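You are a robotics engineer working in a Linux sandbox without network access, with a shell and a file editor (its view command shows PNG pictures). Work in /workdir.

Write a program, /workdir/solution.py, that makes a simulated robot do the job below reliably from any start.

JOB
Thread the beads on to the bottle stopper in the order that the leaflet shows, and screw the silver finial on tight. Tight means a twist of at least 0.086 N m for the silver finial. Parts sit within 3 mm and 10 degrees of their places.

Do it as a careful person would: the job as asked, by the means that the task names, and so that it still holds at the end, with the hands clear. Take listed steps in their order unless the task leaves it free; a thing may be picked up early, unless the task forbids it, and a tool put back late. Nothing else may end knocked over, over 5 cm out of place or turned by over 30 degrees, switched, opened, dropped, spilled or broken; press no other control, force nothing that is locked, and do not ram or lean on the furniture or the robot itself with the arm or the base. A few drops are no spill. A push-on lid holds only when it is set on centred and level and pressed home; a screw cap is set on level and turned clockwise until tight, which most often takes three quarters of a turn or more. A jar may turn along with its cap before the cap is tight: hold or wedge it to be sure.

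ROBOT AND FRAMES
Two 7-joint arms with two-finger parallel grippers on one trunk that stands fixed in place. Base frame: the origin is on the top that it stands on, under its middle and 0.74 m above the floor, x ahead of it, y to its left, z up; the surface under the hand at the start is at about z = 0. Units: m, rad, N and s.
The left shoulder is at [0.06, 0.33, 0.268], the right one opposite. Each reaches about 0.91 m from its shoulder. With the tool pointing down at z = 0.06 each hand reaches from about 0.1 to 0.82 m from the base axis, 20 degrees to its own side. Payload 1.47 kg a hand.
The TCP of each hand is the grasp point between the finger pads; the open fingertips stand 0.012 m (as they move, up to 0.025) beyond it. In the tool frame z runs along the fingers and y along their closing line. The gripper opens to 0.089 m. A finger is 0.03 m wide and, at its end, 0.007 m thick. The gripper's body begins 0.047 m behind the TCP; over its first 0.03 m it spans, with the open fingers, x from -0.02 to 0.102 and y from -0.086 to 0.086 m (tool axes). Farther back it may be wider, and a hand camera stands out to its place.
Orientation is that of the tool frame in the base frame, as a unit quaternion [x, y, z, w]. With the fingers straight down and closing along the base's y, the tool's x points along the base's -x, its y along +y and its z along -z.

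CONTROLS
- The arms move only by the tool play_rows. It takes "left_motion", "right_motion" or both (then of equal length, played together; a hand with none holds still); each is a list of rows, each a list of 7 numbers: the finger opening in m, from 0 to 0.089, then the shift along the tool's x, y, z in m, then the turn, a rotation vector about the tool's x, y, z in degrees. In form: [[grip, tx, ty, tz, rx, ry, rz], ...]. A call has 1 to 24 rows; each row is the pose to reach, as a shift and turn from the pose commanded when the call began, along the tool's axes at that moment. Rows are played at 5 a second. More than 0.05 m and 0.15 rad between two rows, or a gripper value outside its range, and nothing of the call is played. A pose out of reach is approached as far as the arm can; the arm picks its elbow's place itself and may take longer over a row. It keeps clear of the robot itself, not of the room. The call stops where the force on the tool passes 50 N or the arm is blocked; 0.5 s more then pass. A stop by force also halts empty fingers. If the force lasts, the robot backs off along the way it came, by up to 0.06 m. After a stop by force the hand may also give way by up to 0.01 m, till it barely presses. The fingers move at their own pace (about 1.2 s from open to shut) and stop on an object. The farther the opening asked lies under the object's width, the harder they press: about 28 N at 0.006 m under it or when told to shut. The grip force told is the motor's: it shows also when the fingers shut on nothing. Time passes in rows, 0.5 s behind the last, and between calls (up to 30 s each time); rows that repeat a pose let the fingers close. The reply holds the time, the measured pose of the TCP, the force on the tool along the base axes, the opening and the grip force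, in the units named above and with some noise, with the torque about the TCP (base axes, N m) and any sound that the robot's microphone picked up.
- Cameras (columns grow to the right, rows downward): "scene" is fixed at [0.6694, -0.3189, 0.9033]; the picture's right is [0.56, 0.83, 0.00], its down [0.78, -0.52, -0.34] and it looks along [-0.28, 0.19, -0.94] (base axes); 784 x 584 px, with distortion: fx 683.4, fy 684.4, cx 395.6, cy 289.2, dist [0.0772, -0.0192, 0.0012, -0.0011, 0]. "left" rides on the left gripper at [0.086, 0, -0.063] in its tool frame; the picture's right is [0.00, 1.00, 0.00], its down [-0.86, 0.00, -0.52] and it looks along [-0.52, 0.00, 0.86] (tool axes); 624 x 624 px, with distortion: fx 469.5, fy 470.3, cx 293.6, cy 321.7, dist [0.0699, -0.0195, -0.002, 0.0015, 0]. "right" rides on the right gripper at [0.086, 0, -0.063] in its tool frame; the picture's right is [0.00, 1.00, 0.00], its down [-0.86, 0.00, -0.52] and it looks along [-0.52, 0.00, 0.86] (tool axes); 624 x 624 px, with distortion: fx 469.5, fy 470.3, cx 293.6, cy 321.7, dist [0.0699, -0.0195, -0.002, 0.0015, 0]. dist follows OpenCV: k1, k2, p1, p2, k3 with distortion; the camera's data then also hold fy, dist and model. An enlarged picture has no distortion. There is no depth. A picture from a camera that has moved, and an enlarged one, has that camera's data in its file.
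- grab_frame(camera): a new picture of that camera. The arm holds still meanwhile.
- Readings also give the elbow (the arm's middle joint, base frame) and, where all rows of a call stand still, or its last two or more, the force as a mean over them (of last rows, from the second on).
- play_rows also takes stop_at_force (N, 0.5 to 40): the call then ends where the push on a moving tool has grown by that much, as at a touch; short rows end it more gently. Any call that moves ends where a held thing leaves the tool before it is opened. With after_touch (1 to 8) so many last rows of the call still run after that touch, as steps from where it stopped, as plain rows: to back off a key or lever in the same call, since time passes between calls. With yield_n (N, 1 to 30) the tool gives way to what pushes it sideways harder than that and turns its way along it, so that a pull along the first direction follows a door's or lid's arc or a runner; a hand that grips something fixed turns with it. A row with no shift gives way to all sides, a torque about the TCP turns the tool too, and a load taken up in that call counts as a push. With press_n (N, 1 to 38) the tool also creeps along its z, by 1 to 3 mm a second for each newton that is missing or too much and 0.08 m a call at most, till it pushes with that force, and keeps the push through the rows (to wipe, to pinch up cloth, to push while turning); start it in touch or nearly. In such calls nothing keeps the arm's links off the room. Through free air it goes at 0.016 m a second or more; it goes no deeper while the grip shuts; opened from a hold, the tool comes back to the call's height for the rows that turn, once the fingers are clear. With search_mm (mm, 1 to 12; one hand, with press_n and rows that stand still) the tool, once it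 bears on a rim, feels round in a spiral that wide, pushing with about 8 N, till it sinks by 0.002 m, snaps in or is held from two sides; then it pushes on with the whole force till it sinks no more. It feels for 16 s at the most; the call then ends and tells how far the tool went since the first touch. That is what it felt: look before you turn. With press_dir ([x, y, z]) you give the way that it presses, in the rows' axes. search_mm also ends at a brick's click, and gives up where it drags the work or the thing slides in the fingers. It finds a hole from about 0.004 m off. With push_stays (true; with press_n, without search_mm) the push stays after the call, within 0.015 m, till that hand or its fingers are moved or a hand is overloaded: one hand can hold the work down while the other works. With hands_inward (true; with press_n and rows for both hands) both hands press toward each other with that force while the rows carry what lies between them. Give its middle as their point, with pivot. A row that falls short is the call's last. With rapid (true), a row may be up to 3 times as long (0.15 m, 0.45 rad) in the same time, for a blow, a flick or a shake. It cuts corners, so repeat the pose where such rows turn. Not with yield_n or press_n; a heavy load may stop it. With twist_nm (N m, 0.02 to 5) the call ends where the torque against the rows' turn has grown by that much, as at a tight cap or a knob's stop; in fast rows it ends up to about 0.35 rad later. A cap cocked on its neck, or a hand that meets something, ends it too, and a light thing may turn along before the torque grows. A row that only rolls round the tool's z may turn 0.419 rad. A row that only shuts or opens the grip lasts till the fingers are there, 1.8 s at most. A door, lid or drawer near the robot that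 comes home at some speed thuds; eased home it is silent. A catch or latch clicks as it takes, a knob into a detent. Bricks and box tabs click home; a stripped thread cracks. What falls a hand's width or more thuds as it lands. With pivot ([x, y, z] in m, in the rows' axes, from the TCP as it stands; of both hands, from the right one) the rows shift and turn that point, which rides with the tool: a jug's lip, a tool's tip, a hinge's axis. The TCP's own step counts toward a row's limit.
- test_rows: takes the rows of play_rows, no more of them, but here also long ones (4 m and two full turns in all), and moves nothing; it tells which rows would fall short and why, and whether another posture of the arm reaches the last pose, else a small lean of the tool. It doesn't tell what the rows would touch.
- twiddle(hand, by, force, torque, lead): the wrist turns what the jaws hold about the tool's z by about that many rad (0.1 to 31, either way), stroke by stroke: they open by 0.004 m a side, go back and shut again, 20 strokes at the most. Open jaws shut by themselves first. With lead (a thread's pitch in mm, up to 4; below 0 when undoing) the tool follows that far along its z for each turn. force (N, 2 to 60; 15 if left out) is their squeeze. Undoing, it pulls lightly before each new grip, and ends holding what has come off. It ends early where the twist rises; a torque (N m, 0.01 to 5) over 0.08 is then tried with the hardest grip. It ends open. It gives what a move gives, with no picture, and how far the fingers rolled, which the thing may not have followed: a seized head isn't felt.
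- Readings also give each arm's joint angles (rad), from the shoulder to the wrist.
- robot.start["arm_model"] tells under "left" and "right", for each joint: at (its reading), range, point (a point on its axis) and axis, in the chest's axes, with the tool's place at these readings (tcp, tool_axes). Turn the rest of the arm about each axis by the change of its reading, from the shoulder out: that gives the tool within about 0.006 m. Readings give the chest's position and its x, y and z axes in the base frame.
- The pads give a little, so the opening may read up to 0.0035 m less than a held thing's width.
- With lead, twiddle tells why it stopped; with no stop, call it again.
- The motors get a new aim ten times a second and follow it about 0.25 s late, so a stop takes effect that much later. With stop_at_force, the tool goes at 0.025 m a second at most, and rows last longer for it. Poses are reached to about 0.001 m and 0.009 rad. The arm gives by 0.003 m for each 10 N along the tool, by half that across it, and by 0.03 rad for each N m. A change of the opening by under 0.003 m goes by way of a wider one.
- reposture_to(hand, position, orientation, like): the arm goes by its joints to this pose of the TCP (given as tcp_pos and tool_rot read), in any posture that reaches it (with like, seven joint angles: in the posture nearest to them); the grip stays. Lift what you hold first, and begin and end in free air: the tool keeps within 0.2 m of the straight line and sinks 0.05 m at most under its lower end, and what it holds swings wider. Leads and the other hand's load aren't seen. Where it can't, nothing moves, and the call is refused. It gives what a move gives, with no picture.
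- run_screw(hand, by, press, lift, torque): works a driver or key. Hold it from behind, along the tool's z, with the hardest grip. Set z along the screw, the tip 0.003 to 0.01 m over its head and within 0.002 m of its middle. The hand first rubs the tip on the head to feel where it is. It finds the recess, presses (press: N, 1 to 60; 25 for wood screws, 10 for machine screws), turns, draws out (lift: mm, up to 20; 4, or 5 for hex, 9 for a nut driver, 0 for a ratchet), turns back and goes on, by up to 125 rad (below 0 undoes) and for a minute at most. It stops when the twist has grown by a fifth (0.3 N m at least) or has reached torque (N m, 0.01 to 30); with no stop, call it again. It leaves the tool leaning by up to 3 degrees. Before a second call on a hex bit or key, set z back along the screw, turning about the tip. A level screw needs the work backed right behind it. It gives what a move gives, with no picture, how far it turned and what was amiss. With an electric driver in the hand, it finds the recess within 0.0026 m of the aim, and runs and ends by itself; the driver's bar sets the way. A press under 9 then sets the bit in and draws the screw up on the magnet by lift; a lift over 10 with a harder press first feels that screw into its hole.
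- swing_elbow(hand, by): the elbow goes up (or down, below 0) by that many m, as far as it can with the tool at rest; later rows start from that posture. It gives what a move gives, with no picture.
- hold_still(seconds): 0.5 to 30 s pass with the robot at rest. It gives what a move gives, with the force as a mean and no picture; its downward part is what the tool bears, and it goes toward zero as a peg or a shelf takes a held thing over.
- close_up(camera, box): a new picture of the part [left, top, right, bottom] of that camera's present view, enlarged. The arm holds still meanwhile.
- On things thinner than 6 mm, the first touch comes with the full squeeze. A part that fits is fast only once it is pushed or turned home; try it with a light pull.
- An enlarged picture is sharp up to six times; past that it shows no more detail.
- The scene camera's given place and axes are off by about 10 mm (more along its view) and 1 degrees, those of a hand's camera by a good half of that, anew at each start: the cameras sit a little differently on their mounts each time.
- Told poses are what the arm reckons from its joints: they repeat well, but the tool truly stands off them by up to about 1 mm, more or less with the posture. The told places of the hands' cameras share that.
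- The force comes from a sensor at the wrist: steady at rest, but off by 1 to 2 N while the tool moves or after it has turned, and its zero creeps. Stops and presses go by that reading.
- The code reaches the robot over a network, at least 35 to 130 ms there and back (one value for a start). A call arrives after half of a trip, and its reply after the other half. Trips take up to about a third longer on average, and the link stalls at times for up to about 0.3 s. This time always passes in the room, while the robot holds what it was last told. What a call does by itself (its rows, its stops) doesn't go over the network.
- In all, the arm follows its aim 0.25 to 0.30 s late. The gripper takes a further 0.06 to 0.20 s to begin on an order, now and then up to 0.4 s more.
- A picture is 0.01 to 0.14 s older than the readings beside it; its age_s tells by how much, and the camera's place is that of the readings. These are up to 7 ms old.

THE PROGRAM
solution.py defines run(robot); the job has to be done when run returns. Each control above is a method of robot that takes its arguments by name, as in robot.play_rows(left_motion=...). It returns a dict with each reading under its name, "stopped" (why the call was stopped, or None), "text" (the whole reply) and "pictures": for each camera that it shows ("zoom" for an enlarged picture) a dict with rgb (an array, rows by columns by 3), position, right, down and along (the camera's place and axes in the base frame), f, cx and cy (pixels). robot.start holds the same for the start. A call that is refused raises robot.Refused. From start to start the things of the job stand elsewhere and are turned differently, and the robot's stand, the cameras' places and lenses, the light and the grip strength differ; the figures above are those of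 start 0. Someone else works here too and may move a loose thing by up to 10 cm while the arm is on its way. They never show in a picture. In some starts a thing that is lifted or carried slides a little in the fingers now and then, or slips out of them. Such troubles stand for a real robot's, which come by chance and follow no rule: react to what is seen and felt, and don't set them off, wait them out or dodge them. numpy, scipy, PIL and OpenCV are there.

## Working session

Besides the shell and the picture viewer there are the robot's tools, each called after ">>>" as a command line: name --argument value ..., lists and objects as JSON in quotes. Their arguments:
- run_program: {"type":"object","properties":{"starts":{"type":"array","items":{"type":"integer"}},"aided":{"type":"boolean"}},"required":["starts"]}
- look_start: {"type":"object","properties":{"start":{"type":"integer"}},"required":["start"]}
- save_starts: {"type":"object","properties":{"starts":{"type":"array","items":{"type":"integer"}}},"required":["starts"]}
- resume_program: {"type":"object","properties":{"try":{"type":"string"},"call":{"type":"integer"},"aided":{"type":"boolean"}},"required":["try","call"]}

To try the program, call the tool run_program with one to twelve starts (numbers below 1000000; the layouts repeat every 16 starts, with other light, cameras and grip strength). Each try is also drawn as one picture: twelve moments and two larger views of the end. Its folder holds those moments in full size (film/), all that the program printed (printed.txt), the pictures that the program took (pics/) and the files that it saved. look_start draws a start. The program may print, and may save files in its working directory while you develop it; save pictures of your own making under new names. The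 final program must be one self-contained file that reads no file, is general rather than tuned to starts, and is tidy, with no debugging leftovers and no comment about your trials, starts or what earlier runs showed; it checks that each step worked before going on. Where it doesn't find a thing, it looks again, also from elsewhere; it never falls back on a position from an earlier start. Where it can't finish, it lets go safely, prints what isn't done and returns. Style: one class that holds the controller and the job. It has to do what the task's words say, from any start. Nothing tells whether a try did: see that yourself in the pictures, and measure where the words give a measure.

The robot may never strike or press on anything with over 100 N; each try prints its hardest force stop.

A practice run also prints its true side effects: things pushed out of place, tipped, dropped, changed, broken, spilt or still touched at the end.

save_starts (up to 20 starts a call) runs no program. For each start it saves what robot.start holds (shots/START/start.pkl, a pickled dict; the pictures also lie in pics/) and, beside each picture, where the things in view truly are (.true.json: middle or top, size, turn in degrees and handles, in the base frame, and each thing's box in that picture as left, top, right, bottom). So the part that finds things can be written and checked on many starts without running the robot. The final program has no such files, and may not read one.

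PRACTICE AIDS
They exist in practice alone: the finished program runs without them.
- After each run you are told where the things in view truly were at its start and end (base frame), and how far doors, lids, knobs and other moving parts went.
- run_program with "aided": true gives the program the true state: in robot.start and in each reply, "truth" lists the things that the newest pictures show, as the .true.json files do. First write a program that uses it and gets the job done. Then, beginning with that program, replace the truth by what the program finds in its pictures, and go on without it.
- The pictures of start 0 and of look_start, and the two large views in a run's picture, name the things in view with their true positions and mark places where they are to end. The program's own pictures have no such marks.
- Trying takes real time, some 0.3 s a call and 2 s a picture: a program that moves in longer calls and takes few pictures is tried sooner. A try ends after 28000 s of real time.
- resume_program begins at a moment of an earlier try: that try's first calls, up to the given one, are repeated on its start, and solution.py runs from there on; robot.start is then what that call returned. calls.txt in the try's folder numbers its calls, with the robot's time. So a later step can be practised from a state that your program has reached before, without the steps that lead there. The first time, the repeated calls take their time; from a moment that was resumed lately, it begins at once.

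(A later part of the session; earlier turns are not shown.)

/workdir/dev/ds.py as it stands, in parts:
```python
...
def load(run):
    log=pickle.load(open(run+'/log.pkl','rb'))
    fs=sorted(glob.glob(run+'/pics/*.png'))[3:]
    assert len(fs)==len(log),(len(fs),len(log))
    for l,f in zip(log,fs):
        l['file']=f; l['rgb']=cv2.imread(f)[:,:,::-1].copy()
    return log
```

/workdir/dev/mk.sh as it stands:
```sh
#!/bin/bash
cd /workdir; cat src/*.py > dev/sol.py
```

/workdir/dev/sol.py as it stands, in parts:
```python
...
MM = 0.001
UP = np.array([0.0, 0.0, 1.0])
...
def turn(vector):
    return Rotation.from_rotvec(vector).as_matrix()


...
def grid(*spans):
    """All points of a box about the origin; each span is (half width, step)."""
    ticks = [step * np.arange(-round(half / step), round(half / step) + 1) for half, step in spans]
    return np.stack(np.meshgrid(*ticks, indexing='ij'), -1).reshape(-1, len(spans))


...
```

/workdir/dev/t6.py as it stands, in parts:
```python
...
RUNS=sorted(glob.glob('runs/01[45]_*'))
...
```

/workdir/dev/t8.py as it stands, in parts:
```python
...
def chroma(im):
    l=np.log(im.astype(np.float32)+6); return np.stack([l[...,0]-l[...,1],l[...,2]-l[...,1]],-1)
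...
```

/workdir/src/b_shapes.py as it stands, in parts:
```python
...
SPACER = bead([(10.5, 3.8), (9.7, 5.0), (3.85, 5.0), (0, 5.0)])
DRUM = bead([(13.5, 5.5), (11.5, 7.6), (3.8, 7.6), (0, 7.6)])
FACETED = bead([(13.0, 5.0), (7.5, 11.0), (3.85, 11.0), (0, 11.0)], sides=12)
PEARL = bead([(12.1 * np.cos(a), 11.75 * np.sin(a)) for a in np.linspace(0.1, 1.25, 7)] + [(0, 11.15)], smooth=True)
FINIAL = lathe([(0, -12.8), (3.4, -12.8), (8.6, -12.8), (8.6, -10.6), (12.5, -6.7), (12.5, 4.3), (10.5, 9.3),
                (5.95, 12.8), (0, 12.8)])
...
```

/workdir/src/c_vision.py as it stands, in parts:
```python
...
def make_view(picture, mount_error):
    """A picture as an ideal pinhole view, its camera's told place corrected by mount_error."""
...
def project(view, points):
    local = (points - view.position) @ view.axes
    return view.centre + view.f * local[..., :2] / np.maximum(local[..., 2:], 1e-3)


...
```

View /workdir/pics/m1.png

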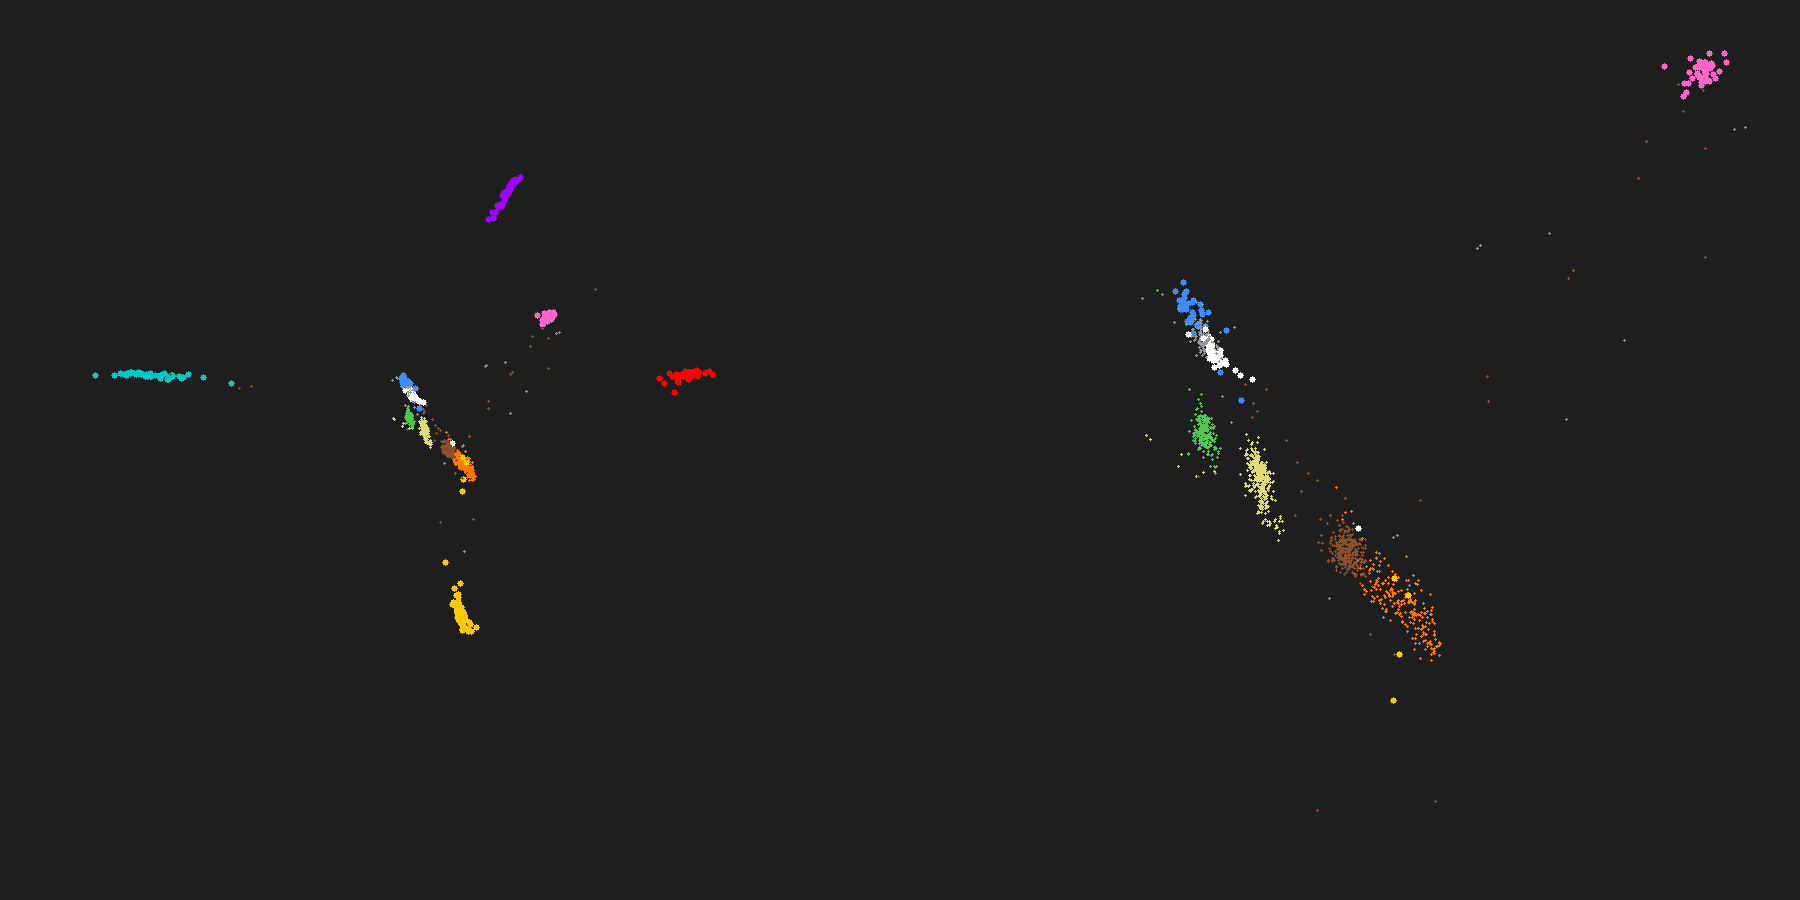

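```bash
cd /workdir && cat >> src/b_shapes.py <<'EOF'


# ---------------------------------------------------------------- the kit

# A colour is (log red/green, log blue/green), less that of the board.
KINDS = {
    'gold spacer': Record(shape=SPACER, colour=(0.04, -0.65), height=10 * MM),
    'teal faceted bead': Record(shape=FACETED, colour=(-1.2, 0.3), height=22 * MM),
    'purple faceted bead': Record(shape=FACETED, colour=(0.23, 1.03), height=22 * MM),
    'red pearl': Record(shape=PEARL, colour=(0.96, 0.3), height=21 * MM),
    'pink drum': Record(shape=DRUM, colour=(0.39, 0.53), height=15 * MM),
    'white pearl': Record(shape=PEARL, colour=(-0.15, 0.22), height=21 * MM),
    'silver finial': Record(shape=FINIAL, colour=(-0.18, 0.27), height=26 * MM),
}
CAP = 'silver finial'
BACKDROPS = [(0.0, 0.0), (-0.10, 0.08), (-0.16, 0.13), (0.07, -0.07)]  # board, table, floor, holder
PALETTE = np.array([kind.colour for kind in KINDS.values()] + BACKDROPS, np.float32)
PALE = list(KINDS).index('white pearl')

# Heights over the table.
BOARD_TOP, PEG_TOP, HOLDER_TOP, SHOULDER_TOP, THREAD_FOOT, ROD_TOP = 0.008, 0.018, 0.058, 0.072, 0.150, 0.158
# Places in the board's frame, about its middle.
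BOARD_HALF = np.array([0.10, 0.21])
HOLDER = np.array([-0.03, 0.0])
PEGS = np.array([(-0.005, -0.175), (-0.005, -0.115), (-0.005, 0.115),
                 (0.05, -0.145), (0.05, -0.085), (0.05, 0.085), (0.05, 0.145)])
# The leaflet's frame stands at the middle of its foot; its face is measured across and up the slope.
LEAFLET_HALF, LEAFLET_LENGTH = 0.21, 0.307
LEAFLET_FACE = np.array([[0.0, 1.0, 0.0], [-0.5, 0.0, 0.866]])
STEP_ICONS = np.array([(-0.136 + 0.0808 * (step % 5), 0.2625 - 0.1325 * (step // 5)) for step in range(1, 6)])
EOF
cat > src/d_survey.py <<'EOF'


# ---------------------------------------------------------------- finding things in wide views

def to_base(frame, points):
    """Points given in a frame (x, y, yaw) that stands on the table; frames may be stacked."""
    x, y, yaw = np.moveaxis(frame, -1, 0)[..., None]
    c, s = np.cos(yaw), np.sin(yaw)
    return np.stack([x + c * points[:, 0] - s * points[:, 1], y + s * points[:, 0] + c * points[:, 1],
                     points[:, 2] + 0 * x], -1)


def from_base(frame, points):
    return (points - [frame[0], frame[1], 0]) @ turn(UP * frame[2])


def colours(view, points):
    """The colours seen at these points; NaN outside the picture and, in a wide view, by the fingers."""
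    if not hasattr(view, 'chroma'):
        log = np.log(cv2.GaussianBlur(view.image.astype(np.float32), (0, 0), 1) + 6)
        view.chroma = log[..., [0, 2]] - log[..., 1:2]
        rows, columns = np.indices(log.shape[:2])
        if not hasattr(view, 'tensors'):
            view.chroma[(rows > view.centre[1] + 0.14 * view.f) & (abs(columns - view.centre[0]) > 0.29 * view.f)] = np.nan
        view.chroma[[0, -1]] = view.chroma[:, [0, -1]] = np.nan
    pixels = np.clip(np.rint(project(view, points)), 0, np.array(view.chroma.shape[1::-1]) - 1).astype(int)
    return view.chroma[pixels[..., 1], pixels[..., 0]]


def colour_class(colour):
    """The nearest entry of the palette; white and silver count as one."""
    nearest = np.linalg.norm(np.nan_to_num(colour)[..., None, :] - PALETTE, axis=-1).argmin(-1)
    return np.where(nearest == list(KINDS).index(CAP), PALE, nearest)


def board_rim(margin):
    x, y = BOARD_HALF
    long, short = np.linspace(-0.9, 0.9, 12) * y, np.linspace(-0.8, 0.8, 8) * x
    return np.array([(side * (x + margin), along, BOARD_TOP) for side in (1, -1) for along in long]
                    + [(along, side * (y + margin), BOARD_TOP) for side in (1, -1) for along in short])


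def leaflet_rim(margin):
    return np.array([(along * LEAFLET_HALF, 0.003 - margin) for along in np.linspace(-0.9, 0.9, 20)]
                    + [(side * (LEAFLET_HALF + margin), up) for side in (1, -1) for up in np.linspace(0.02, 0.14, 8)]
                    ) @ LEAFLET_FACE


def locate(views, rim, sign, frame, reach):
    """The frame whose rim is bluer inside than outside (sign 1) or browner (-1), and its mean contrast."""
    for step in (0.014, 0.005, 0.0015):
        options = frame + grid(*zip(reach, (step, step, 4 * step)))
        contrast = np.zeros(len(options))
        for view in views:
            inside, outside = (colours(view, to_base(options, rim(m))) @ [-1, 1] for m in (-step - MM, step + MM))
            contrast += np.nan_to_num(np.clip(sign * (inside - outside), -0.2, 0.2)).mean(1) / len(views)
        frame, reach = options[contrast.argmax()], np.array([2, 2, 8]) * step
    return frame, contrast.max()


def board_colour(views, board):
    spots = to_base(board, grid((0.09, 0.01), (0.2, 0.01), (0, 1)) + UP * BOARD_TOP)
    return np.nanmedian(np.vstack([colours(view, spots) for view in views]), axis=0)


def read_steps(views, leaflet):
    """The beads that the leaflet's steps call for, by the colour of each step's icon; None if unclear."""
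    order = []
    for icon in STEP_ICONS:
        spots = to_base(leaflet, (icon + grid((0.006, 0.001), (0.004, 0.001))) @ LEAFLET_FACE)
        seen = np.vstack([colours(view, spots) - view.cast for view in views])
        seen = seen[np.isfinite(seen[:, 0])]
        votes = np.bincount(np.linalg.norm(seen[:, None] - PALETTE[:PALE + 1], axis=-1).argmin(1), minlength=1)
        if votes.max() < 0.7 * max(len(seen), len(spots)):
            return None
        order.append(list(KINDS)[votes.argmax()])
    return order


def spot_parts(views, hidden):
    """Bead-sized patches of a part's colour on the table, clearest first."""
    step, level = 0.002, 0.018
    xs, ys = np.arange(0.15, 0.72, step), np.arange(-0.6, 0.6, step)
    plane = np.stack([*np.meshgrid(xs, ys, indexing='ij'), np.full((len(xs), len(ys)), level)], -1)
    radius = np.linalg.norm(grid((0.022, step), (0.022, step)), axis=1).reshape(23, 23)
    disc, ring = (np.float32(mask / mask.sum()) for mask in (radius < 0.0095, abs(radius - 0.019) < 0.003))
    evidence, weight, seen = np.zeros((PALE + 1, len(xs), len(ys))), np.zeros((len(xs), len(ys))), []
    for view in views:
        colour = colours(view, plane) - view.cast
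        colour[hidden(view.position, plane)] = np.nan
        seen.append(colour)
        label, clear = colour_class(colour), cv2.filter2D(np.float32(np.isfinite(colour[..., 0])), -1, disc) ** 2
        weight += clear
        for k in range(PALE + 1):
            evidence[k] += clear * cv2.filter2D(np.float32(label == k), -1, disc - ring)
    evidence = np.array([cv2.GaussianBlur(e, (0, 0), 1.5) for e in evidence / np.maximum(weight, 1)])
    best, found = evidence.max(0), []
    while best.max() > 0.25:
        i, j = np.unravel_index(best.argmax(), best.shape)
        patch = np.vstack([colour[max(i - 3, 0):i + 4, max(j - 3, 0):j + 4].reshape(-1, 2) for colour in seen])
        found.append(Record(centre=plane[i, j], label=evidence[:, i, j].argmax(), strength=best[i, j],
                            colour=np.nanmedian(patch, axis=0)))
        best[np.linalg.norm(plane - plane[i, j], axis=-1) < 0.019] = 0
    return found


def hidden_by(eye, points, leaflet, rod, stack_top):
    """Which points the leaflet or the stand hides from the eye."""
    near, far = from_base(leaflet, points), from_base(leaflet, eye)
    depth, eye_depth = near @ np.cross(*LEAFLET_FACE), far @ np.cross(*LEAFLET_FACE)
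    crossing = near + (far - near) * (depth / (depth - eye_depth + 1e-9))[..., None]
    hidden = (depth < 0.002) & (abs(crossing[..., 1]) < LEAFLET_HALF + 0.01) | (near[..., 0] < -0.05) & (abs(near[..., 1]) < 0.4)
    sight = (eye - points)[..., :2] / (eye - points)[..., 2:]
    closest = np.sum((rod[:2] - points[..., :2]) * sight, -1) / (np.sum(sight * sight, -1) + 1e-9)
    for radius, top in ((0.034, HOLDER_TOP), (0.016, stack_top), (0.004, ROD_TOP)):
        rise = np.clip(closest, 0, top - points[..., 2])[..., None]
        hidden |= np.linalg.norm(points[..., :2] + rise * sight - rod[:2], axis=-1) < radius
    return hidden
EOF
dev/mk.sh; cat > dev/t9.py <<'EOF'
from t6 import *
cal=pickle.load(open('dev/cal2.pkl','rb'))
for run in RUNS:
    L=load(run); t0=time.time()
    W=[l for l in L if l['tag'] in('near','far','leaf')]; T=W[-1]['T']
    raw=[make_view(l,np.zeros(6)) for l in W[:2]]
    b0,c0=locate(raw,board_rim,-1,np.array([0.43,0,0]),(0.15,0.25,1.57))
    V=[make_view(l,cal[run,l['cam']]) for l in W]; S=[v for v,l in zip(V,W) if l['tag']!='leaf']
    b,c=locate(S,board_rim,-1,b0,(0.03,0.03,0.1))
    lf,cl=locate(V[3:],leaflet_rim,1,np.array([0.26,0,0]),(0.12,0.2,0.5))
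    t=T['stopper']; ft=np.array(t['centre'][:2])+0.099*np.array([np.sin(np.radians(t['yaw'])),-np.cos(np.radians(t['yaw']))])
    for k in(0,3):
        cast=board_colour(V[k:k+2],b)
        for v in V[k:k+3]: v.cast=cast
    rod=np.array(T['bottle']['centre'])
    o=read_steps([V[2],V[5]],lf)
    F=spot_parts(S,lambda e,p:hidden_by(e,p,lf,rod,0.072))
    out=[]
    for f in F:
        k=min(T,key=lambda k:np.linalg.norm(T[k]['centre']-f.centre)); d=np.linalg.norm((T[k]['centre']-f.centre)[:2])
        out.append('%s:%s %.1f/%.0f'%(list(KINDS)[f.label][:2],k[:2] if d<0.015 else str(f.centre[:2]),f.strength,d*1000)+(' %.2f'%(f.colour@[-1,1]) if f.label==PALE else ''))
    print(run[-2:],'b0',(b0[:2]-T['bead']['centre'][:2]).round(3)*1000,'%.2f'%c0,'b',(b[:2]-T['bead']['centre'][:2]).round(3)*1000,'%.1f %.2f'%(np.degrees(b[2]),c),'lf',(lf[:2]-ft).round(3)*1000,'%.1f %.2f'%(np.degrees(lf[2])+90-t['yaw'],cl),o and ''.join(x[0] for x in o),'%.1fs'%(time.time()-t0)); print('    ',' | '.join(out))
EOF
python dev/t9.py
```

```text
32 b0 [-4.  9.] 0.03 b [-1.  1.] -0.1 0.06 lf [-2.  0.] -0.3 0.12 gtwpg 1.8s
     pu:pu 0.9/1 | te:te 0.9/2 | pi:pi 0.9/1 | wh:wh 0.8/2 0.39 | re:re 0.8/1 | go:go 0.7/1 | go:go 0.7/7 | wh:si 0.7/2 0.46 | wh:[ 0.69 -0.42] 0.5/303 0.50 | wh:[ 0.29 -0.2 ] 0.5/113 0.37 | wh:[ 0.62 -0.42] 0.5/247 0.51 | wh:[ 0.63 -0.44] 0.4/261 0.37 | wh:[ 0.29 -0.15] 0.4/65 0.37 | wh:[ 0.29 -0.18] 0.4/92 0.34 | wh:[0.29 0.08] 0.4/65 0.38 | wh:[0.29 0.19] 0.4/132 0.37 | wh:[ 0.29 -0.11] 0.4/45 0.37 | wh:[0.29 0.05] 0.4/70 0.39 | wh:[ 0.29 -0.04] 0.4/74 0.37 | wh:[0.29 0.11] 0.4/75 0.38 | wh:[0.29 0.13] 0.4/86 0.36 | wh:[ 0.29 -0.06] 0.4/56 0.36 | wh:[ 0.29 -0.09] 0.4/46 0.33 | wh:[0.29 0.02] 0.4/83 0.37 | wh:[ 0.66 -0.44] 0.4/286 0.39 | wh:[0.29 0.17] 0.3/115 0.38 | wh:[ 0.66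 -0.41] 0.3/279 0.41 | wh:[0.29 0.  ] 0.3/97 0.37 | wh:[ 0.29 -0.02] 0.3/91 0.37 | wh:[ 0.72 -0.44] 0.3/337 0.34 | wh:[ 0.68 -0.44] 0.3/310 0.37
33 b0 [6. 4.] 0.06 b [ 1. -2.] 0.5 0.06 lf [ 1. -2.] -0.3 0.11 gtwpg 1.7s
     pu:pu 0.9/1 | pi:pi 0.8/2 | re:re 0.8/1 | wh:wh 0.8/1 0.37 | go:go 0.7/1 | te:te 0.7/3 | wh:si 0.7/1 0.44 | go:go 0.6/4 | wh:[ 0.7  -0.42] 0.6/429 0.42 | wh:[ 0.31 -0.23] 0.5/223 0.36 | wh:[ 0.3  -0.11] 0.4/125 0.34 | wh:[ 0.31 -0.18] 0.4/175 0.36 | wh:[ 0.62 -0.41] 0.4/384 0.45 | wh:[ 0.69 -0.4 ] 0.4/409 0.42 | wh:[ 0.63 -0.43] 0.4/405 0.36 | wh:[ 0.3  -0.04] 0.4/97 0.36 | wh:[0.29 0.16] 0.3/51 0.35 | wh:[ 0.3  -0.14] 0.3/150 0.36 | wh:[ 0.31 -0.21] 0.3/205 0.36 | wh:[ 0.66 -0.43] 0.3/418 0.40 | wh:[0.3  0.04] 0.3/115 0.33 | wh:[ 0.64 -0.4 ] 0.3/377 0.42 | wh:[0.3 0.1] 0.3/81 0.32 | wh:[ 0.3  -0.08] 0.3/108 0.36 | wh:[0.3  0.12] 0.3/67 0.32 | wh:[0.3  0.06] 0.3/113 0.32 | wh:[0.3  0.14] 0.3/53 0.32 | wh:[ 0.66 -0.39] 0.3/386 0.41
34 b0 [-2. -1.] 0.04 b [ 0. -2.] -0.1 0.06 lf [-2. -4.] -0.6 0.11 None 1.7s
     pu:pu 0.9/1 | pi:pi 0.8/3 | wh:wh 0.8/3 0.37 | te:te 0.8/3 | re:re 0.8/3 | go:go 0.7/1 | wh:si 0.7/4 0.44 | go:go 0.6/1 | wh:[ 0.7  -0.42] 0.6/328 0.44 | wh:[ 0.28 -0.18] 0.5/134 0.37 | wh:[ 0.62 -0.41] 0.5/287 0.44 | wh:[ 0.28 -0.11] 0.5/89 0.38 | wh:[ 0.28 -0.14] 0.4/108 0.34 | wh:[ 0.66 -0.4 ] 0.4/297 0.43 | wh:[ 0.28 -0.08] 0.3/79 0.36 | wh:[ 0.66 -0.43] 0.3/319 0.42 | wh:[ 0.29 -0.05] 0.3/82 0.35 | wh:[ 0.64 -0.42] 0.3/304 0.44 | wh:[ 0.68 -0.41] 0.3/316 0.44
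35 b0 [-4. -6.] 0.04 b [-3. -0.] -0.1 0.07 lf [-4.  1.] 0.5 0.10 None 1.7s
     pu:pu 0.9/3 | wh:wh 0.9/2 0.37 | te:te 0.9/3 | pi:pi 0.9/2 | re:re 0.8/3 | wh:si 0.8/1 0.46 | go:go 0.7/3 | go:go 0.6/4 | wh:[ 0.69 -0.42] 0.6/341 0.40 | wh:[ 0.62 -0.41] 0.5/292 0.39 | wh:[ 0.26 -0.16] 0.5/88 0.35 | wh:[ 0.26 -0.12] 0.4/84 0.33 | wh:[ 0.26 -0.14] 0.4/84 0.35 | wh:[ 0.27 -0.1 ] 0.4/89 0.35 | wh:[ 0.66 -0.4 ] 0.4/306 0.41 | wh:[ 0.65 -0.43] 0.3/325 0.40 | wh:[ 0.27 -0.04] 0.3/123 0.31 | wh:[ 0.67 -0.41] 0.3/323 0.38 | wh:[ 0.27 -0.08] 0.3/98 0.34 | wh:[ 0.62 -0.43] 0.3/309 0.36
36 b0 [ 0. 10.] 0.04 b [ 2. -0.] 0.1 0.07 lf [-0. -1.] 0.2 0.12 gtwpg 1.8s
     pu:pu 0.9/1 | pi:pi 0.9/2 | te:te 0.9/1 | wh:wh 0.9/1 0.40 | re:re 0.8/1 | go:go 0.8/2 | wh:si 0.7/5 0.46 | go:go 0.5/3 | wh:[ 0.69 -0.41] 0.5/228 0.48 | wh:[ 0.31 -0.22] 0.5/36 0.41 | wh:[0.26 0.17] 0.5/129 0.39 | wh:[ 0.3  -0.19] 0.4/51 0.37 | wh:[ 0.62 -0.41] 0.4/198 0.55 | wh:[ 0.62 -0.44] 0.4/226 0.39 | wh:[ 0.3  -0.14] 0.4/93 0.39 | wh:[ 0.28 -0.04] 0.4/52 0.38 | wh:[0.26 0.14] 0.4/97 0.39 | wh:[ 0.29 -0.11] 0.4/118 0.38 | wh:[0.26 0.1 ] 0.4/60 0.38 | wh:[ 0.3  -0.16] 0.4/75 0.40 | wh:[ 0.29 -0.09] 0.4/99 0.38 | wh:[ 0.29 -0.07] 0.4/80 0.38 | wh:[0.27 0.08] 0.4/36 0.39 | wh:[0.27 0.02] 0.3/23 0.39 | wh:[0.28 0.  ] 0.3/41 0.38 | wh:[ 0.69 -0.45] 0.3/258 0.37 | wh:[ 0.66 -0.4 ] 0.3/208 0.44 | wh:[ 0.28 -0.02] 0.3/43 0.38 | wh:[ 0.65 -0.44] 0.3/233 0.41
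37 b0 [-3.  6.] 0.04 b [ 1. -2.] 0.3 0.06 lf [-0. -2.] -0.7 0.11 gtwpg 1.8s
     pi:pi 0.9/2 | pu:pu 0.8/3 | wh:wh 0.8/3 0.40 | te:te 0.8/0 | re:re 0.8/1 | wh:si 0.7/2 0.47 | go:go 0.7/0 | wh:[ 0.69 -0.42] 0.5/335 0.65 | wh:[ 0.29 -0.1 ] 0.5/137 0.36 | wh:[ 0.62 -0.41] 0.5/287 0.51 | wh:[ 0.29 -0.21] 0.5/108 0.38 | go:go 0.5/1 | wh:[ 0.29 -0.17] 0.4/123 0.36 | wh:[ 0.29 -0.19] 0.4/113 0.37 | wh:[ 0.29 -0.13] 0.4/144 0.39 | wh:[0.29 0.06] 0.4/118 0.38 | wh:[0.29 0.04] 0.4/111 0.38 | wh:[ 0.66 -0.41] 0.4/311 0.45 | wh:[ 0.62 -0.43] 0.4/300 0.40 | wh:[0.3  0.18] 0.4/106 0.38 | wh:[ 0.29 -0.04] 0.4/105 0.37 | wh:[0.3  0.11] 0.3/95 0.38 | wh:[ 0.29 -0.07] 0.3/119 0.37 | wh:[0.3  0.08] 0.3/106 0.37 | wh:[ 0.66 -0.43] 0.3/329 0.46 | wh:[0.3  0.16] 0.3/98 0.38 | wh:[0.3  0.14] 0.3/94 0.38 | wh:[ 0.71 -0.42] 0.3/348 0.37
38 b0 [ 1. -1.] 0.06 b [-1. -2.] 0.0 0.07 lf [-2. -3.] 0.3 0.12 gtwpg 1.8s
     pu:pu 0.9/1 | pi:pi 0.9/1 | te:te 0.8/2 | re:re 0.8/1 | wh:wh 0.7/2 0.37 | go:go 0.7/3 | wh:si 0.7/1 0.44 | go:go 0.6/7 | wh:[0.27 0.19] 0.5/160 0.36 | wh:[0.27 0.15] 0.4/134 0.35 | wh:[0.27 0.17] 0.4/146 0.36 | wh:[0.28 0.04] 0.4/94 0.36 | wh:[ 0.31 -0.2 ] 0.4/180 0.35 | wh:[ 0.29 -0.03] 0.4/58 0.36 | wh:[0.28 0.06] 0.4/111 0.35 | wh:[0.28 0.11] 0.4/121 0.34 | wh:[ 0.29 -0.07] 0.4/70 0.35 | wh:[ 0.3  -0.12] 0.4/103 0.35 | wh:[0.28 0.09] 0.4/117 0.35 | wh:[ 0.29 -0.05] 0.4/60 0.36 | wh:[ 0.3 -0.1] 0.3/87 0.35 | wh:[ 0.3  -0.14] 0.3/120 0.35 | wh:[ 0.3  -0.18] 0.3/161 0.34 | wh:[ 0.3  -0.16] 0.3/138 0.32 | wh:[0.28 0.01] 0.3/73 0.34 | wh:[ 0.29 -0.01] 0.3/63 0.35
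39 b0 [2. 3.] 0.06 b [ 0. -1.] 0.0 0.07 lf [-2. -1.] 0.5 0.09 None 1.8s
     pu:pu 0.9/1 | pi:pi 0.9/2 | wh:si 0.9/2 0.48 | te:te 0.9/2 | re:re 0.8/1 | wh:wh 0.8/2 0.38 | go:go 0.8/1 | go:go 0.7/2 | wh:[ 0.69 -0.41] 0.6/271 0.38 | wh:[ 0.62 -0.4 ] 0.5/226 0.39 | wh:[ 0.3  -0.15] 0.4/121 0.36 | wh:[ 0.3  -0.11] 0.4/141 0.33 | wh:[ 0.3  -0.13] 0.4/130 0.36 | wh:[ 0.66 -0.4 ] 0.4/242 0.42 | wh:[ 0.66 -0.42] 0.3/258 0.42 | wh:[ 0.3  -0.09] 0.3/123 0.33 | wh:[ 0.3  -0.03] 0.3/98 0.28 | wh:[ 0.64 -0.42] 0.3/245 0.42 | wh:[ 0.3  -0.06] 0.3/107 0.24 | wh:[ 0.7  -0.42] 0.3/289 0.35
40 b0 [-2.  6.] 0.04 b [ 0. -1.] 0.0 0.06 lf [-0. -0.] 0.5 0.11 None 1.7s
     te:te 0.9/1 | pu:pu 0.9/1 | wh:wh 0.8/1 0.38 | re:re 0.8/1 | pi:pi 0.8/0 | wh:si 0.8/2 0.44 | go:go 0.7/2 | go:go 0.7/2 | wh:[ 0.69 -0.41] 0.6/335 0.41 | wh:[ 0.62 -0.4 ] 0.5/284 0.41 | wh:[ 0.27 -0.18] 0.5/90 0.37 | wh:[ 0.27 -0.11] 0.4/54 0.37 | wh:[ 0.27 -0.15] 0.4/73 0.36 | wh:[ 0.27 -0.13] 0.4/61 0.35 | wh:[ 0.28 -0.09] 0.3/57 0.37 | wh:[ 0.62 -0.42] 0.3/299 0.40 | wh:[ 0.66 -0.4 ] 0.3/301 0.41 | wh:[ 0.65 -0.42] 0.3/318 0.41 | wh:[ 0.28 -0.03] 0.3/90 0.34 | wh:[ 0.67 -0.41] 0.3/320 0.41 | wh:[ 0.28 -0.06] 0.3/73 0.34
41 b0 [5. 4.] 0.04 b [-1. -0.] -0.1 0.07 lf [-4. -2.] 0.5 0.10 None 1.8s
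     pi:pi 0.9/1 | pu:pu 0.9/1 | te:te 0.9/2 | re:re 0.8/1 | go:go 0.8/1 | wh:si 0.8/1 0.47 | wh:wh 0.7/1 0.36 | go:go 0.7/1 | wh:[ 0.7  -0.41] 0.5/382 0.38 | wh:[ 0.62 -0.45] 0.5/372 0.36 | wh:[ 0.66 -0.39] 0.5/336 0.40 | wh:[ 0.29 -0.15] 0.5/92 0.39 | wh:[ 0.62 -0.4 ] 0.4/328 0.40 | wh:[ 0.29 -0.13] 0.4/88 0.38 | wh:[ 0.3 -0.1] 0.4/88 0.38 | wh:[ 0.62 -0.42] 0.3/344 0.48 | wh:[ 0.29 -0.08] 0.3/97 0.37 | wh:[ 0.69 -0.44] 0.3/394 0.37 | wh:[ 0.68 -0.41] 0.3/367 0.48 | wh:[ 0.3  -0.04] 0.3/117 0.33 | wh:[ 0.65 -0.44] 0.3/383 0.38
42 b0 [-3.  4.] 0.04 b [1. 0.] 0.1 0.06 lf [-1. -2.] -0.2 0.11 gtwpg 1.8s
     te:te 0.9/1 | pu:pu 0.9/1 | wh:wh 0.8/1 0.38 | pi:pi 0.8/2 | re:re 0.8/1 | wh:si 0.8/1 0.46 | go:go 0.7/2 | wh:[ 0.69 -0.42] 0.6/315 0.41 | go:go 0.6/3 | wh:[ 0.62 -0.41] 0.5/284 0.43 | wh:[0.28 0.2 ] 0.5/125 0.37 | wh:[ 0.29 -0.2 ] 0.5/193 0.37 | wh:[0.28 0.04] 0.4/99 0.37 | wh:[ 0.28 -0.1 ] 0.4/144 0.37 | wh:[0.28 0.18] 0.4/110 0.37 | wh:[0.28 0.06] 0.4/88 0.38 | wh:[ 0.29 -0.17] 0.4/190 0.36 | wh:[ 0.28 -0.08] 0.4/132 0.34 | wh:[ 0.28 -0.04] 0.4/118 0.36 | wh:[0.28 0.11] 0.4/79 0.37 | wh:[0.28 0.08] 0.4/81 0.37 | wh:[ 0.28 -0.14] 0.4/174 0.37 | wh:[ 0.66 -0.4 ] 0.4/288 0.42 | wh:[ 0.62 -0.43] 0.4/304 0.40 | wh:[0.28 0.16] 0.4/94 0.36 | wh:[0.28 0.13] 0.4/83 0.35 | wh:[ 0.28 -0.12] 0.3/159 0.37 | wh:[ 0.66 -0.43] 0.3/310 0.42 | wh:[ 0.68 -0.41] 0.3/301 0.40 | wh:[ 0.28 -0.01] 0.3/130 0.34 | wh:[0.28 0.01] 0.3/115 0.33
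43 b0 [2. 9.] 0.06 b [ 3. -1.] 0.3 0.07 lf [ 2. -1.] -0.2 0.11 None 1.8s
     pu:pu 0.9/3 | pi:pi 0.9/3 | wh:wh 0.8/3 0.39 | te:te 0.8/2 | re:re 0.8/3 | wh:si 0.8/4 0.48 | go:go 0.8/4 | go:go 0.7/4 | wh:[ 0.7  -0.43] 0.5/319 0.50 | wh:[ 0.27 -0.16] 0.5/120 0.38 | wh:[ 0.62 -0.42] 0.4/249 0.48 | wh:[ 0.28 -0.11] 0.4/96 0.38 | wh:[ 0.28 -0.09] 0.4/86 0.38 | wh:[ 0.28 -0.13] 0.4/109 0.35 | wh:[ 0.66 -0.41] 0.4/281 0.44 | wh:[ 0.62 -0.44] 0.4/262 0.39 | wh:[ 0.29 -0.05] 0.3/80 0.33 | wh:[ 0.64 -0.47] 0.3/295 0.34 | wh:[ 0.28 -0.07] 0.3/80 0.33 | wh:[ 0.72 -0.43] 0.3/339 0.38 | wh:[ 0.66 -0.44] 0.3/294 0.44
44 b0 [0. 0.] 0.05 b [0. 1.] 0.1 0.06 lf [ 0. -1.] -0.1 0.12 gtwpg 1.8s
     pu:pu 0.9/1 | pi:pi 0.9/1 | te:te 0.8/0 | re:re 0.8/1 | wh:si 0.8/2 0.46 | wh:wh 0.8/0 0.39 | go:go 0.7/1 | go:go 0.7/0 | wh:[ 0.62 -0.4 ] 0.5/283 0.40 | wh:[ 0.69 -0.41] 0.5/334 0.40 | wh:[ 0.31 -0.23] 0.5/182 0.38 | wh:[0.27 0.16] 0.5/157 0.37 | wh:[ 0.62 -0.42] 0.4/303 0.40 | wh:[0.28 0.14] 0.4/166 0.37 | wh:[0.28 0.12] 0.4/177 0.36 | wh:[ 0.3  -0.18] 0.4/173 0.36 | wh:[ 0.29 -0.09] 0.4/126 0.38 | wh:[0.28 0.03] 0.4/119 0.37 | wh:[ 0.3  -0.13] 0.4/156 0.38 | wh:[ 0.3  -0.11] 0.4/141 0.35 | wh:[ 0.3  -0.16] 0.4/173 0.38 | wh:[ 0.31 -0.2 ] 0.4/175 0.36 | wh:[ 0.29 -0.04] 0.4/109 0.37 | wh:[ 0.29 -0.06] 0.4/114 0.37 | wh:[0.28 0.05] 0.3/130 0.36 | wh:[ 0.64 -0.45] 0.3/336 0.34 | wh:[0.28 0.08] 0.3/145 0.37 | wh:[0.28 0.1 ] 0.3/158 0.35 | wh:[ 0.66 -0.39] 0.3/299 0.40 | wh:[ 0.66 -0.42] 0.3/323 0.40 | wh:[0.29 0.  ] 0.3/110 0.34
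45 b0 [3. 7.] 0.06 b [-1. -3.] 0.1 0.06 lf [-2. -3.] -0.2 0.11 gtwpg 1.8s
     pu:pu 0.9/1 | pi:pi 0.8/2 | wh:wh 0.8/2 0.41 | te:te 0.8/1 | wh:si 0.8/2 0.49 | re:re 0.8/1 | go:go 0.7/4 | go:go 0.6/4 | wh:[0.28 0.2 ] 0.5/149 0.38 | wh:[ 0.29 -0.2 ] 0.5/208 0.36 | wh:[0.28 0.03] 0.4/87 0.36 | wh:[ 0.28 -0.07] 0.4/108 0.35 | wh:[ 0.28 -0.04] 0.4/90 0.36 | wh:[ 0.29 -0.1 ] 0.4/127 0.36 | wh:[0.28 0.18] 0.4/142 0.38 | wh:[0.28 0.12] 0.4/116 0.35 | wh:[ 0.29 -0.18] 0.4/190 0.36 | wh:[0.28 0.1 ] 0.4/112 0.35 | wh:[0.28 0.07] 0.4/108 0.34 | wh:[ 0.29 -0.14] 0.4/156 0.36 | wh:[0.28 0.15] 0.4/127 0.36 | wh:[ 0.28 -0.02] 0.3/83 0.36 | wh:[ 0.28 -0.  ] 0.3/80 0.34
46 b0 [6. 1.] 0.04 b [-1.  1.] 0.1 0.06 lf [-0.  3.] 0.6 0.11 gtwpg 1.9s
     pi:pi 0.9/1 | pu:pu 0.9/1 | te:te 0.9/1 | go:go 0.8/1 | wh:wh 0.8/3 0.39 | re:re 0.8/1 | go:go 0.8/1 | wh:si 0.7/2 0.46 | wh:[ 0.66 -0.46] 0.6/311 0.36 | wh:[ 0.62 -0.4 ] 0.5/234 0.42 | wh:[ 0.26 -0.19] 0.5/159 0.38 | wh:[ 0.72 -0.42] 0.5/301 0.36 | wh:[ 0.62 -0.44] 0.4/278 0.36 | wh:[ 0.26 -0.13] 0.4/143 0.38 | wh:[ 0.26 -0.17] 0.4/169 0.38 | wh:[ 0.26 -0.15] 0.4/158 0.35 | wh:[ 0.27 -0.11] 0.4/132 0.38 | wh:[ 0.7  -0.41] 0.4/286 0.50 | wh:[ 0.27 -0.04] 0.4/117 0.37 | wh:[ 0.27 -0.09] 0.4/124 0.35 | wh:[0.28 0.04] 0.3/85 0.36 | wh:[0.28 0.11] 0.3/85 0.36 | wh:[0.28 0.06] 0.3/87 0.36 | wh:[0.29 0.2 ] 0.3/132 0.35 | wh:[ 0.27 -0.06] 0.3/118 0.37 | wh:[ 0.66 -0.39] 0.3/247 0.38 | wh:[0.28 0.08] 0.3/85 0.36 | wh:[ 0.64 -0.36] 0.3/213 0.34 | wh:[0.29 0.15] 0.3/98 0.33 | wh:[0.29 0.18] 0.3/117 0.35 | wh:[ 0.62 -0.42] 0.3/252 0.52 | wh:[0.29 0.13] 0.3/89 0.36 | wh:[0.28 0.02] 0.3/89 0.33
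47 b0 [-1. -1.] 0.08 b [-1. -1.] 0.0 0.06 lf [-2. -1.] 0.1 0.11 gtwpg 1.7s
     pu:pu 0.9/1 | te:te 0.9/0 | pi:pi 0.9/3 | wh:si 0.8/1 0.47 | wh:wh 0.8/2 0.36 | re:re 0.8/1 | go:go 0.7/2 | go:go 0.6/2 | wh:[ 0.69 -0.41] 0.6/370 0.41 | wh:[ 0.3  -0.22] 0.4/213 0.37 | wh:[ 0.62 -0.42] 0.4/352 0.37 | wh:[ 0.68 -0.4 ] 0.4/351 0.44 | wh:[ 0.62 -0.4 ] 0.4/332 0.49 | wh:[0.3  0.17] 0.4/97 0.37 | wh:[ 0.3  -0.17] 0.4/166 0.37 | wh:[ 0.3  -0.15] 0.4/147 0.37 | wh:[ 0.3  -0.13] 0.4/129 0.38 | wh:[ 0.3 -0.2] 0.4/193 0.37 | wh:[ 0.3  -0.11] 0.4/110 0.36 | wh:[0.3  0.04] 0.4/72 0.36 | wh:[ 0.3  -0.05] 0.4/62 0.37 | wh:[ 0.3  -0.09] 0.3/91 0.37 | wh:[0.3  0.14] 0.3/122 0.36 | wh:[0.3  0.09] 0.3/93 0.35 | wh:[ 0.66 -0.42] 0.3/366 0.38 | wh:[ 0.3  -0.07] 0.3/75 0.37 | wh:[0.3  0.07] 0.3/99 0.36 | wh:[ 0.64 -0.39] 0.3/326 0.39 | wh:[0.3  0.11] 0.3/96 0.31
```

```bash
cd /workdir && ls src && python - <<'EOF'
s=open('src/d_survey.py').read()
s=s.replace("""            evidence[k] += clear * cv2.filter2D(np.float32(label == k), -1, disc - ring)
""","""            alike = (label == k) | (label == FLOOR) & (k == PALE)
            evidence[k] += clear * (cv2.filter2D(np.float32(label == k), -1, disc) - cv2.filter2D(np.float32(alike), -1, ring))
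""").replace("(depth < 0.002) &","(depth < 0.007) &")
s=s.replace("(depth / (depth - eye_depth + 1e-9))","(np.minimum(depth, 0) / (depth - eye_depth + 1e-9))")
open('src/d_survey.py','w').write(s)
s=open('src/b_shapes.py').read()
s=s.replace("PALE = list(KINDS).index('white pearl')","PALE, FLOOR = list(KINDS).index('white pearl'), len(KINDS) + 2")
open('src/b_shapes.py','w').write(s)
s=open('dev/t9.py').read()
a=s.index("    out=[]")
s=s[:a]+'''    good=[];bad=[]
    for f in F:
        k=min(T,key=lambda k:np.linalg.norm(T[k]['centre']-f.centre)); d=np.linalg.norm((T[k]['centre']-f.centre)[:2])
        if d<0.015 and list(KINDS)[f.label][:2]==k[:2].replace('si','wh'): good.append((f.strength,d*1000))
        else: bad.append('%s%s%.2f'%(list(KINDS)[f.label][:2],f.centre[:2],f.strength))
    vis=[]
    for icon in STEP_ICONS:
        sp=to_base(lf,(icon+grid((0.006,0.001),(0.004,0.001)))@LEAFLET_FACE); vis.append('%d%d'%tuple(9*np.isfinite(colours(v,sp)[:,0]).mean() for v in (V[2],V[5])))
    print(run[-2:],o and ''.join(x[0] for x in o),vis,len(good),'min %.2f maxd %.0f'%(min(good)[0],max(g[1] for g in good)),bad[:4])
'''
open('dev/t9.py','w').write(s)
EOF
dev/mk.sh; python dev/t9.py
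```

```text
a_head.py
b_shapes.py
c_vision.py
d_survey.py
32 gtwpg ['09', '90', '90', '90', '99'] 8 min 0.65 maxd 7 ['wh[ 0.62 -0.42]0.29', 'wh[ 0.29 -0.21]0.26']
33 gtwpg ['09', '29', '90', '90', '09'] 8 min 0.60 maxd 4 ['wh[ 0.62 -0.41]0.28']
34 None ['09', '90', '90', '00', '99'] 8 min 0.63 maxd 4 ['wh[ 0.62 -0.41]0.28', 'wh[ 0.28 -0.18]0.26']
35 None ['99', '90', '90', '00', '99'] 8 min 0.62 maxd 4 ['wh[ 0.62 -0.41]0.29']
36 gtwpg ['09', '99', '90', '90', '99'] 8 min 0.53 maxd 3 ['wh[ 0.62 -0.42]0.29']
37 gtwpg ['09', '93', '90', '90', '99'] 8 min 0.46 maxd 3 ['wh[ 0.62 -0.42]0.28']
38 gtwpg ['09', '99', '90', '90', '99'] 8 min 0.58 maxd 7 ['wh[0.27 0.19]0.26']
39 None ['89', '90', '90', '00', '99'] 8 min 0.74 maxd 2 ['wh[ 0.62 -0.41]0.27']
40 None ['19', '90', '90', '00', '99'] 8 min 0.72 maxd 2 ['wh[ 0.69 -0.41]0.26', 'wh[ 0.62 -0.4 ]0.26']
41 None ['29', '90', '90', '00', '99'] 8 min 0.70 maxd 2 ['wh[ 0.62 -0.42]0.29']
42 gtwpg ['09', '90', '90', '90', '99'] 8 min 0.56 maxd 3 ['wh[ 0.62 -0.41]0.27', 'wh[0.28 0.2 ]0.26']
43 None ['99', '90', '90', '00', '99'] 8 min 0.74 maxd 4 ['wh[ 0.62 -0.42]0.28']
44 gtwpg ['09', '29', '90', '90', '59'] 8 min 0.71 maxd 2 ['wh[ 0.62 -0.41]0.27']
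45 gtwpg ['09', '90', '90', '90', '99'] 8 min 0.62 maxd 4 ['wh[0.29 0.2 ]0.26']
46 gtwpg ['09', '90', '90', '90', '99'] 8 min 0.72 maxd 3 ['wh[ 0.62 -0.41]0.28', 'wh[ 0.62 -0.44]0.26']
47 gtwpg ['09', '97', '90', '90', '79'] 8 min 0.58 maxd 3 ['wh[ 0.62 -0.4 ]0.28']
```

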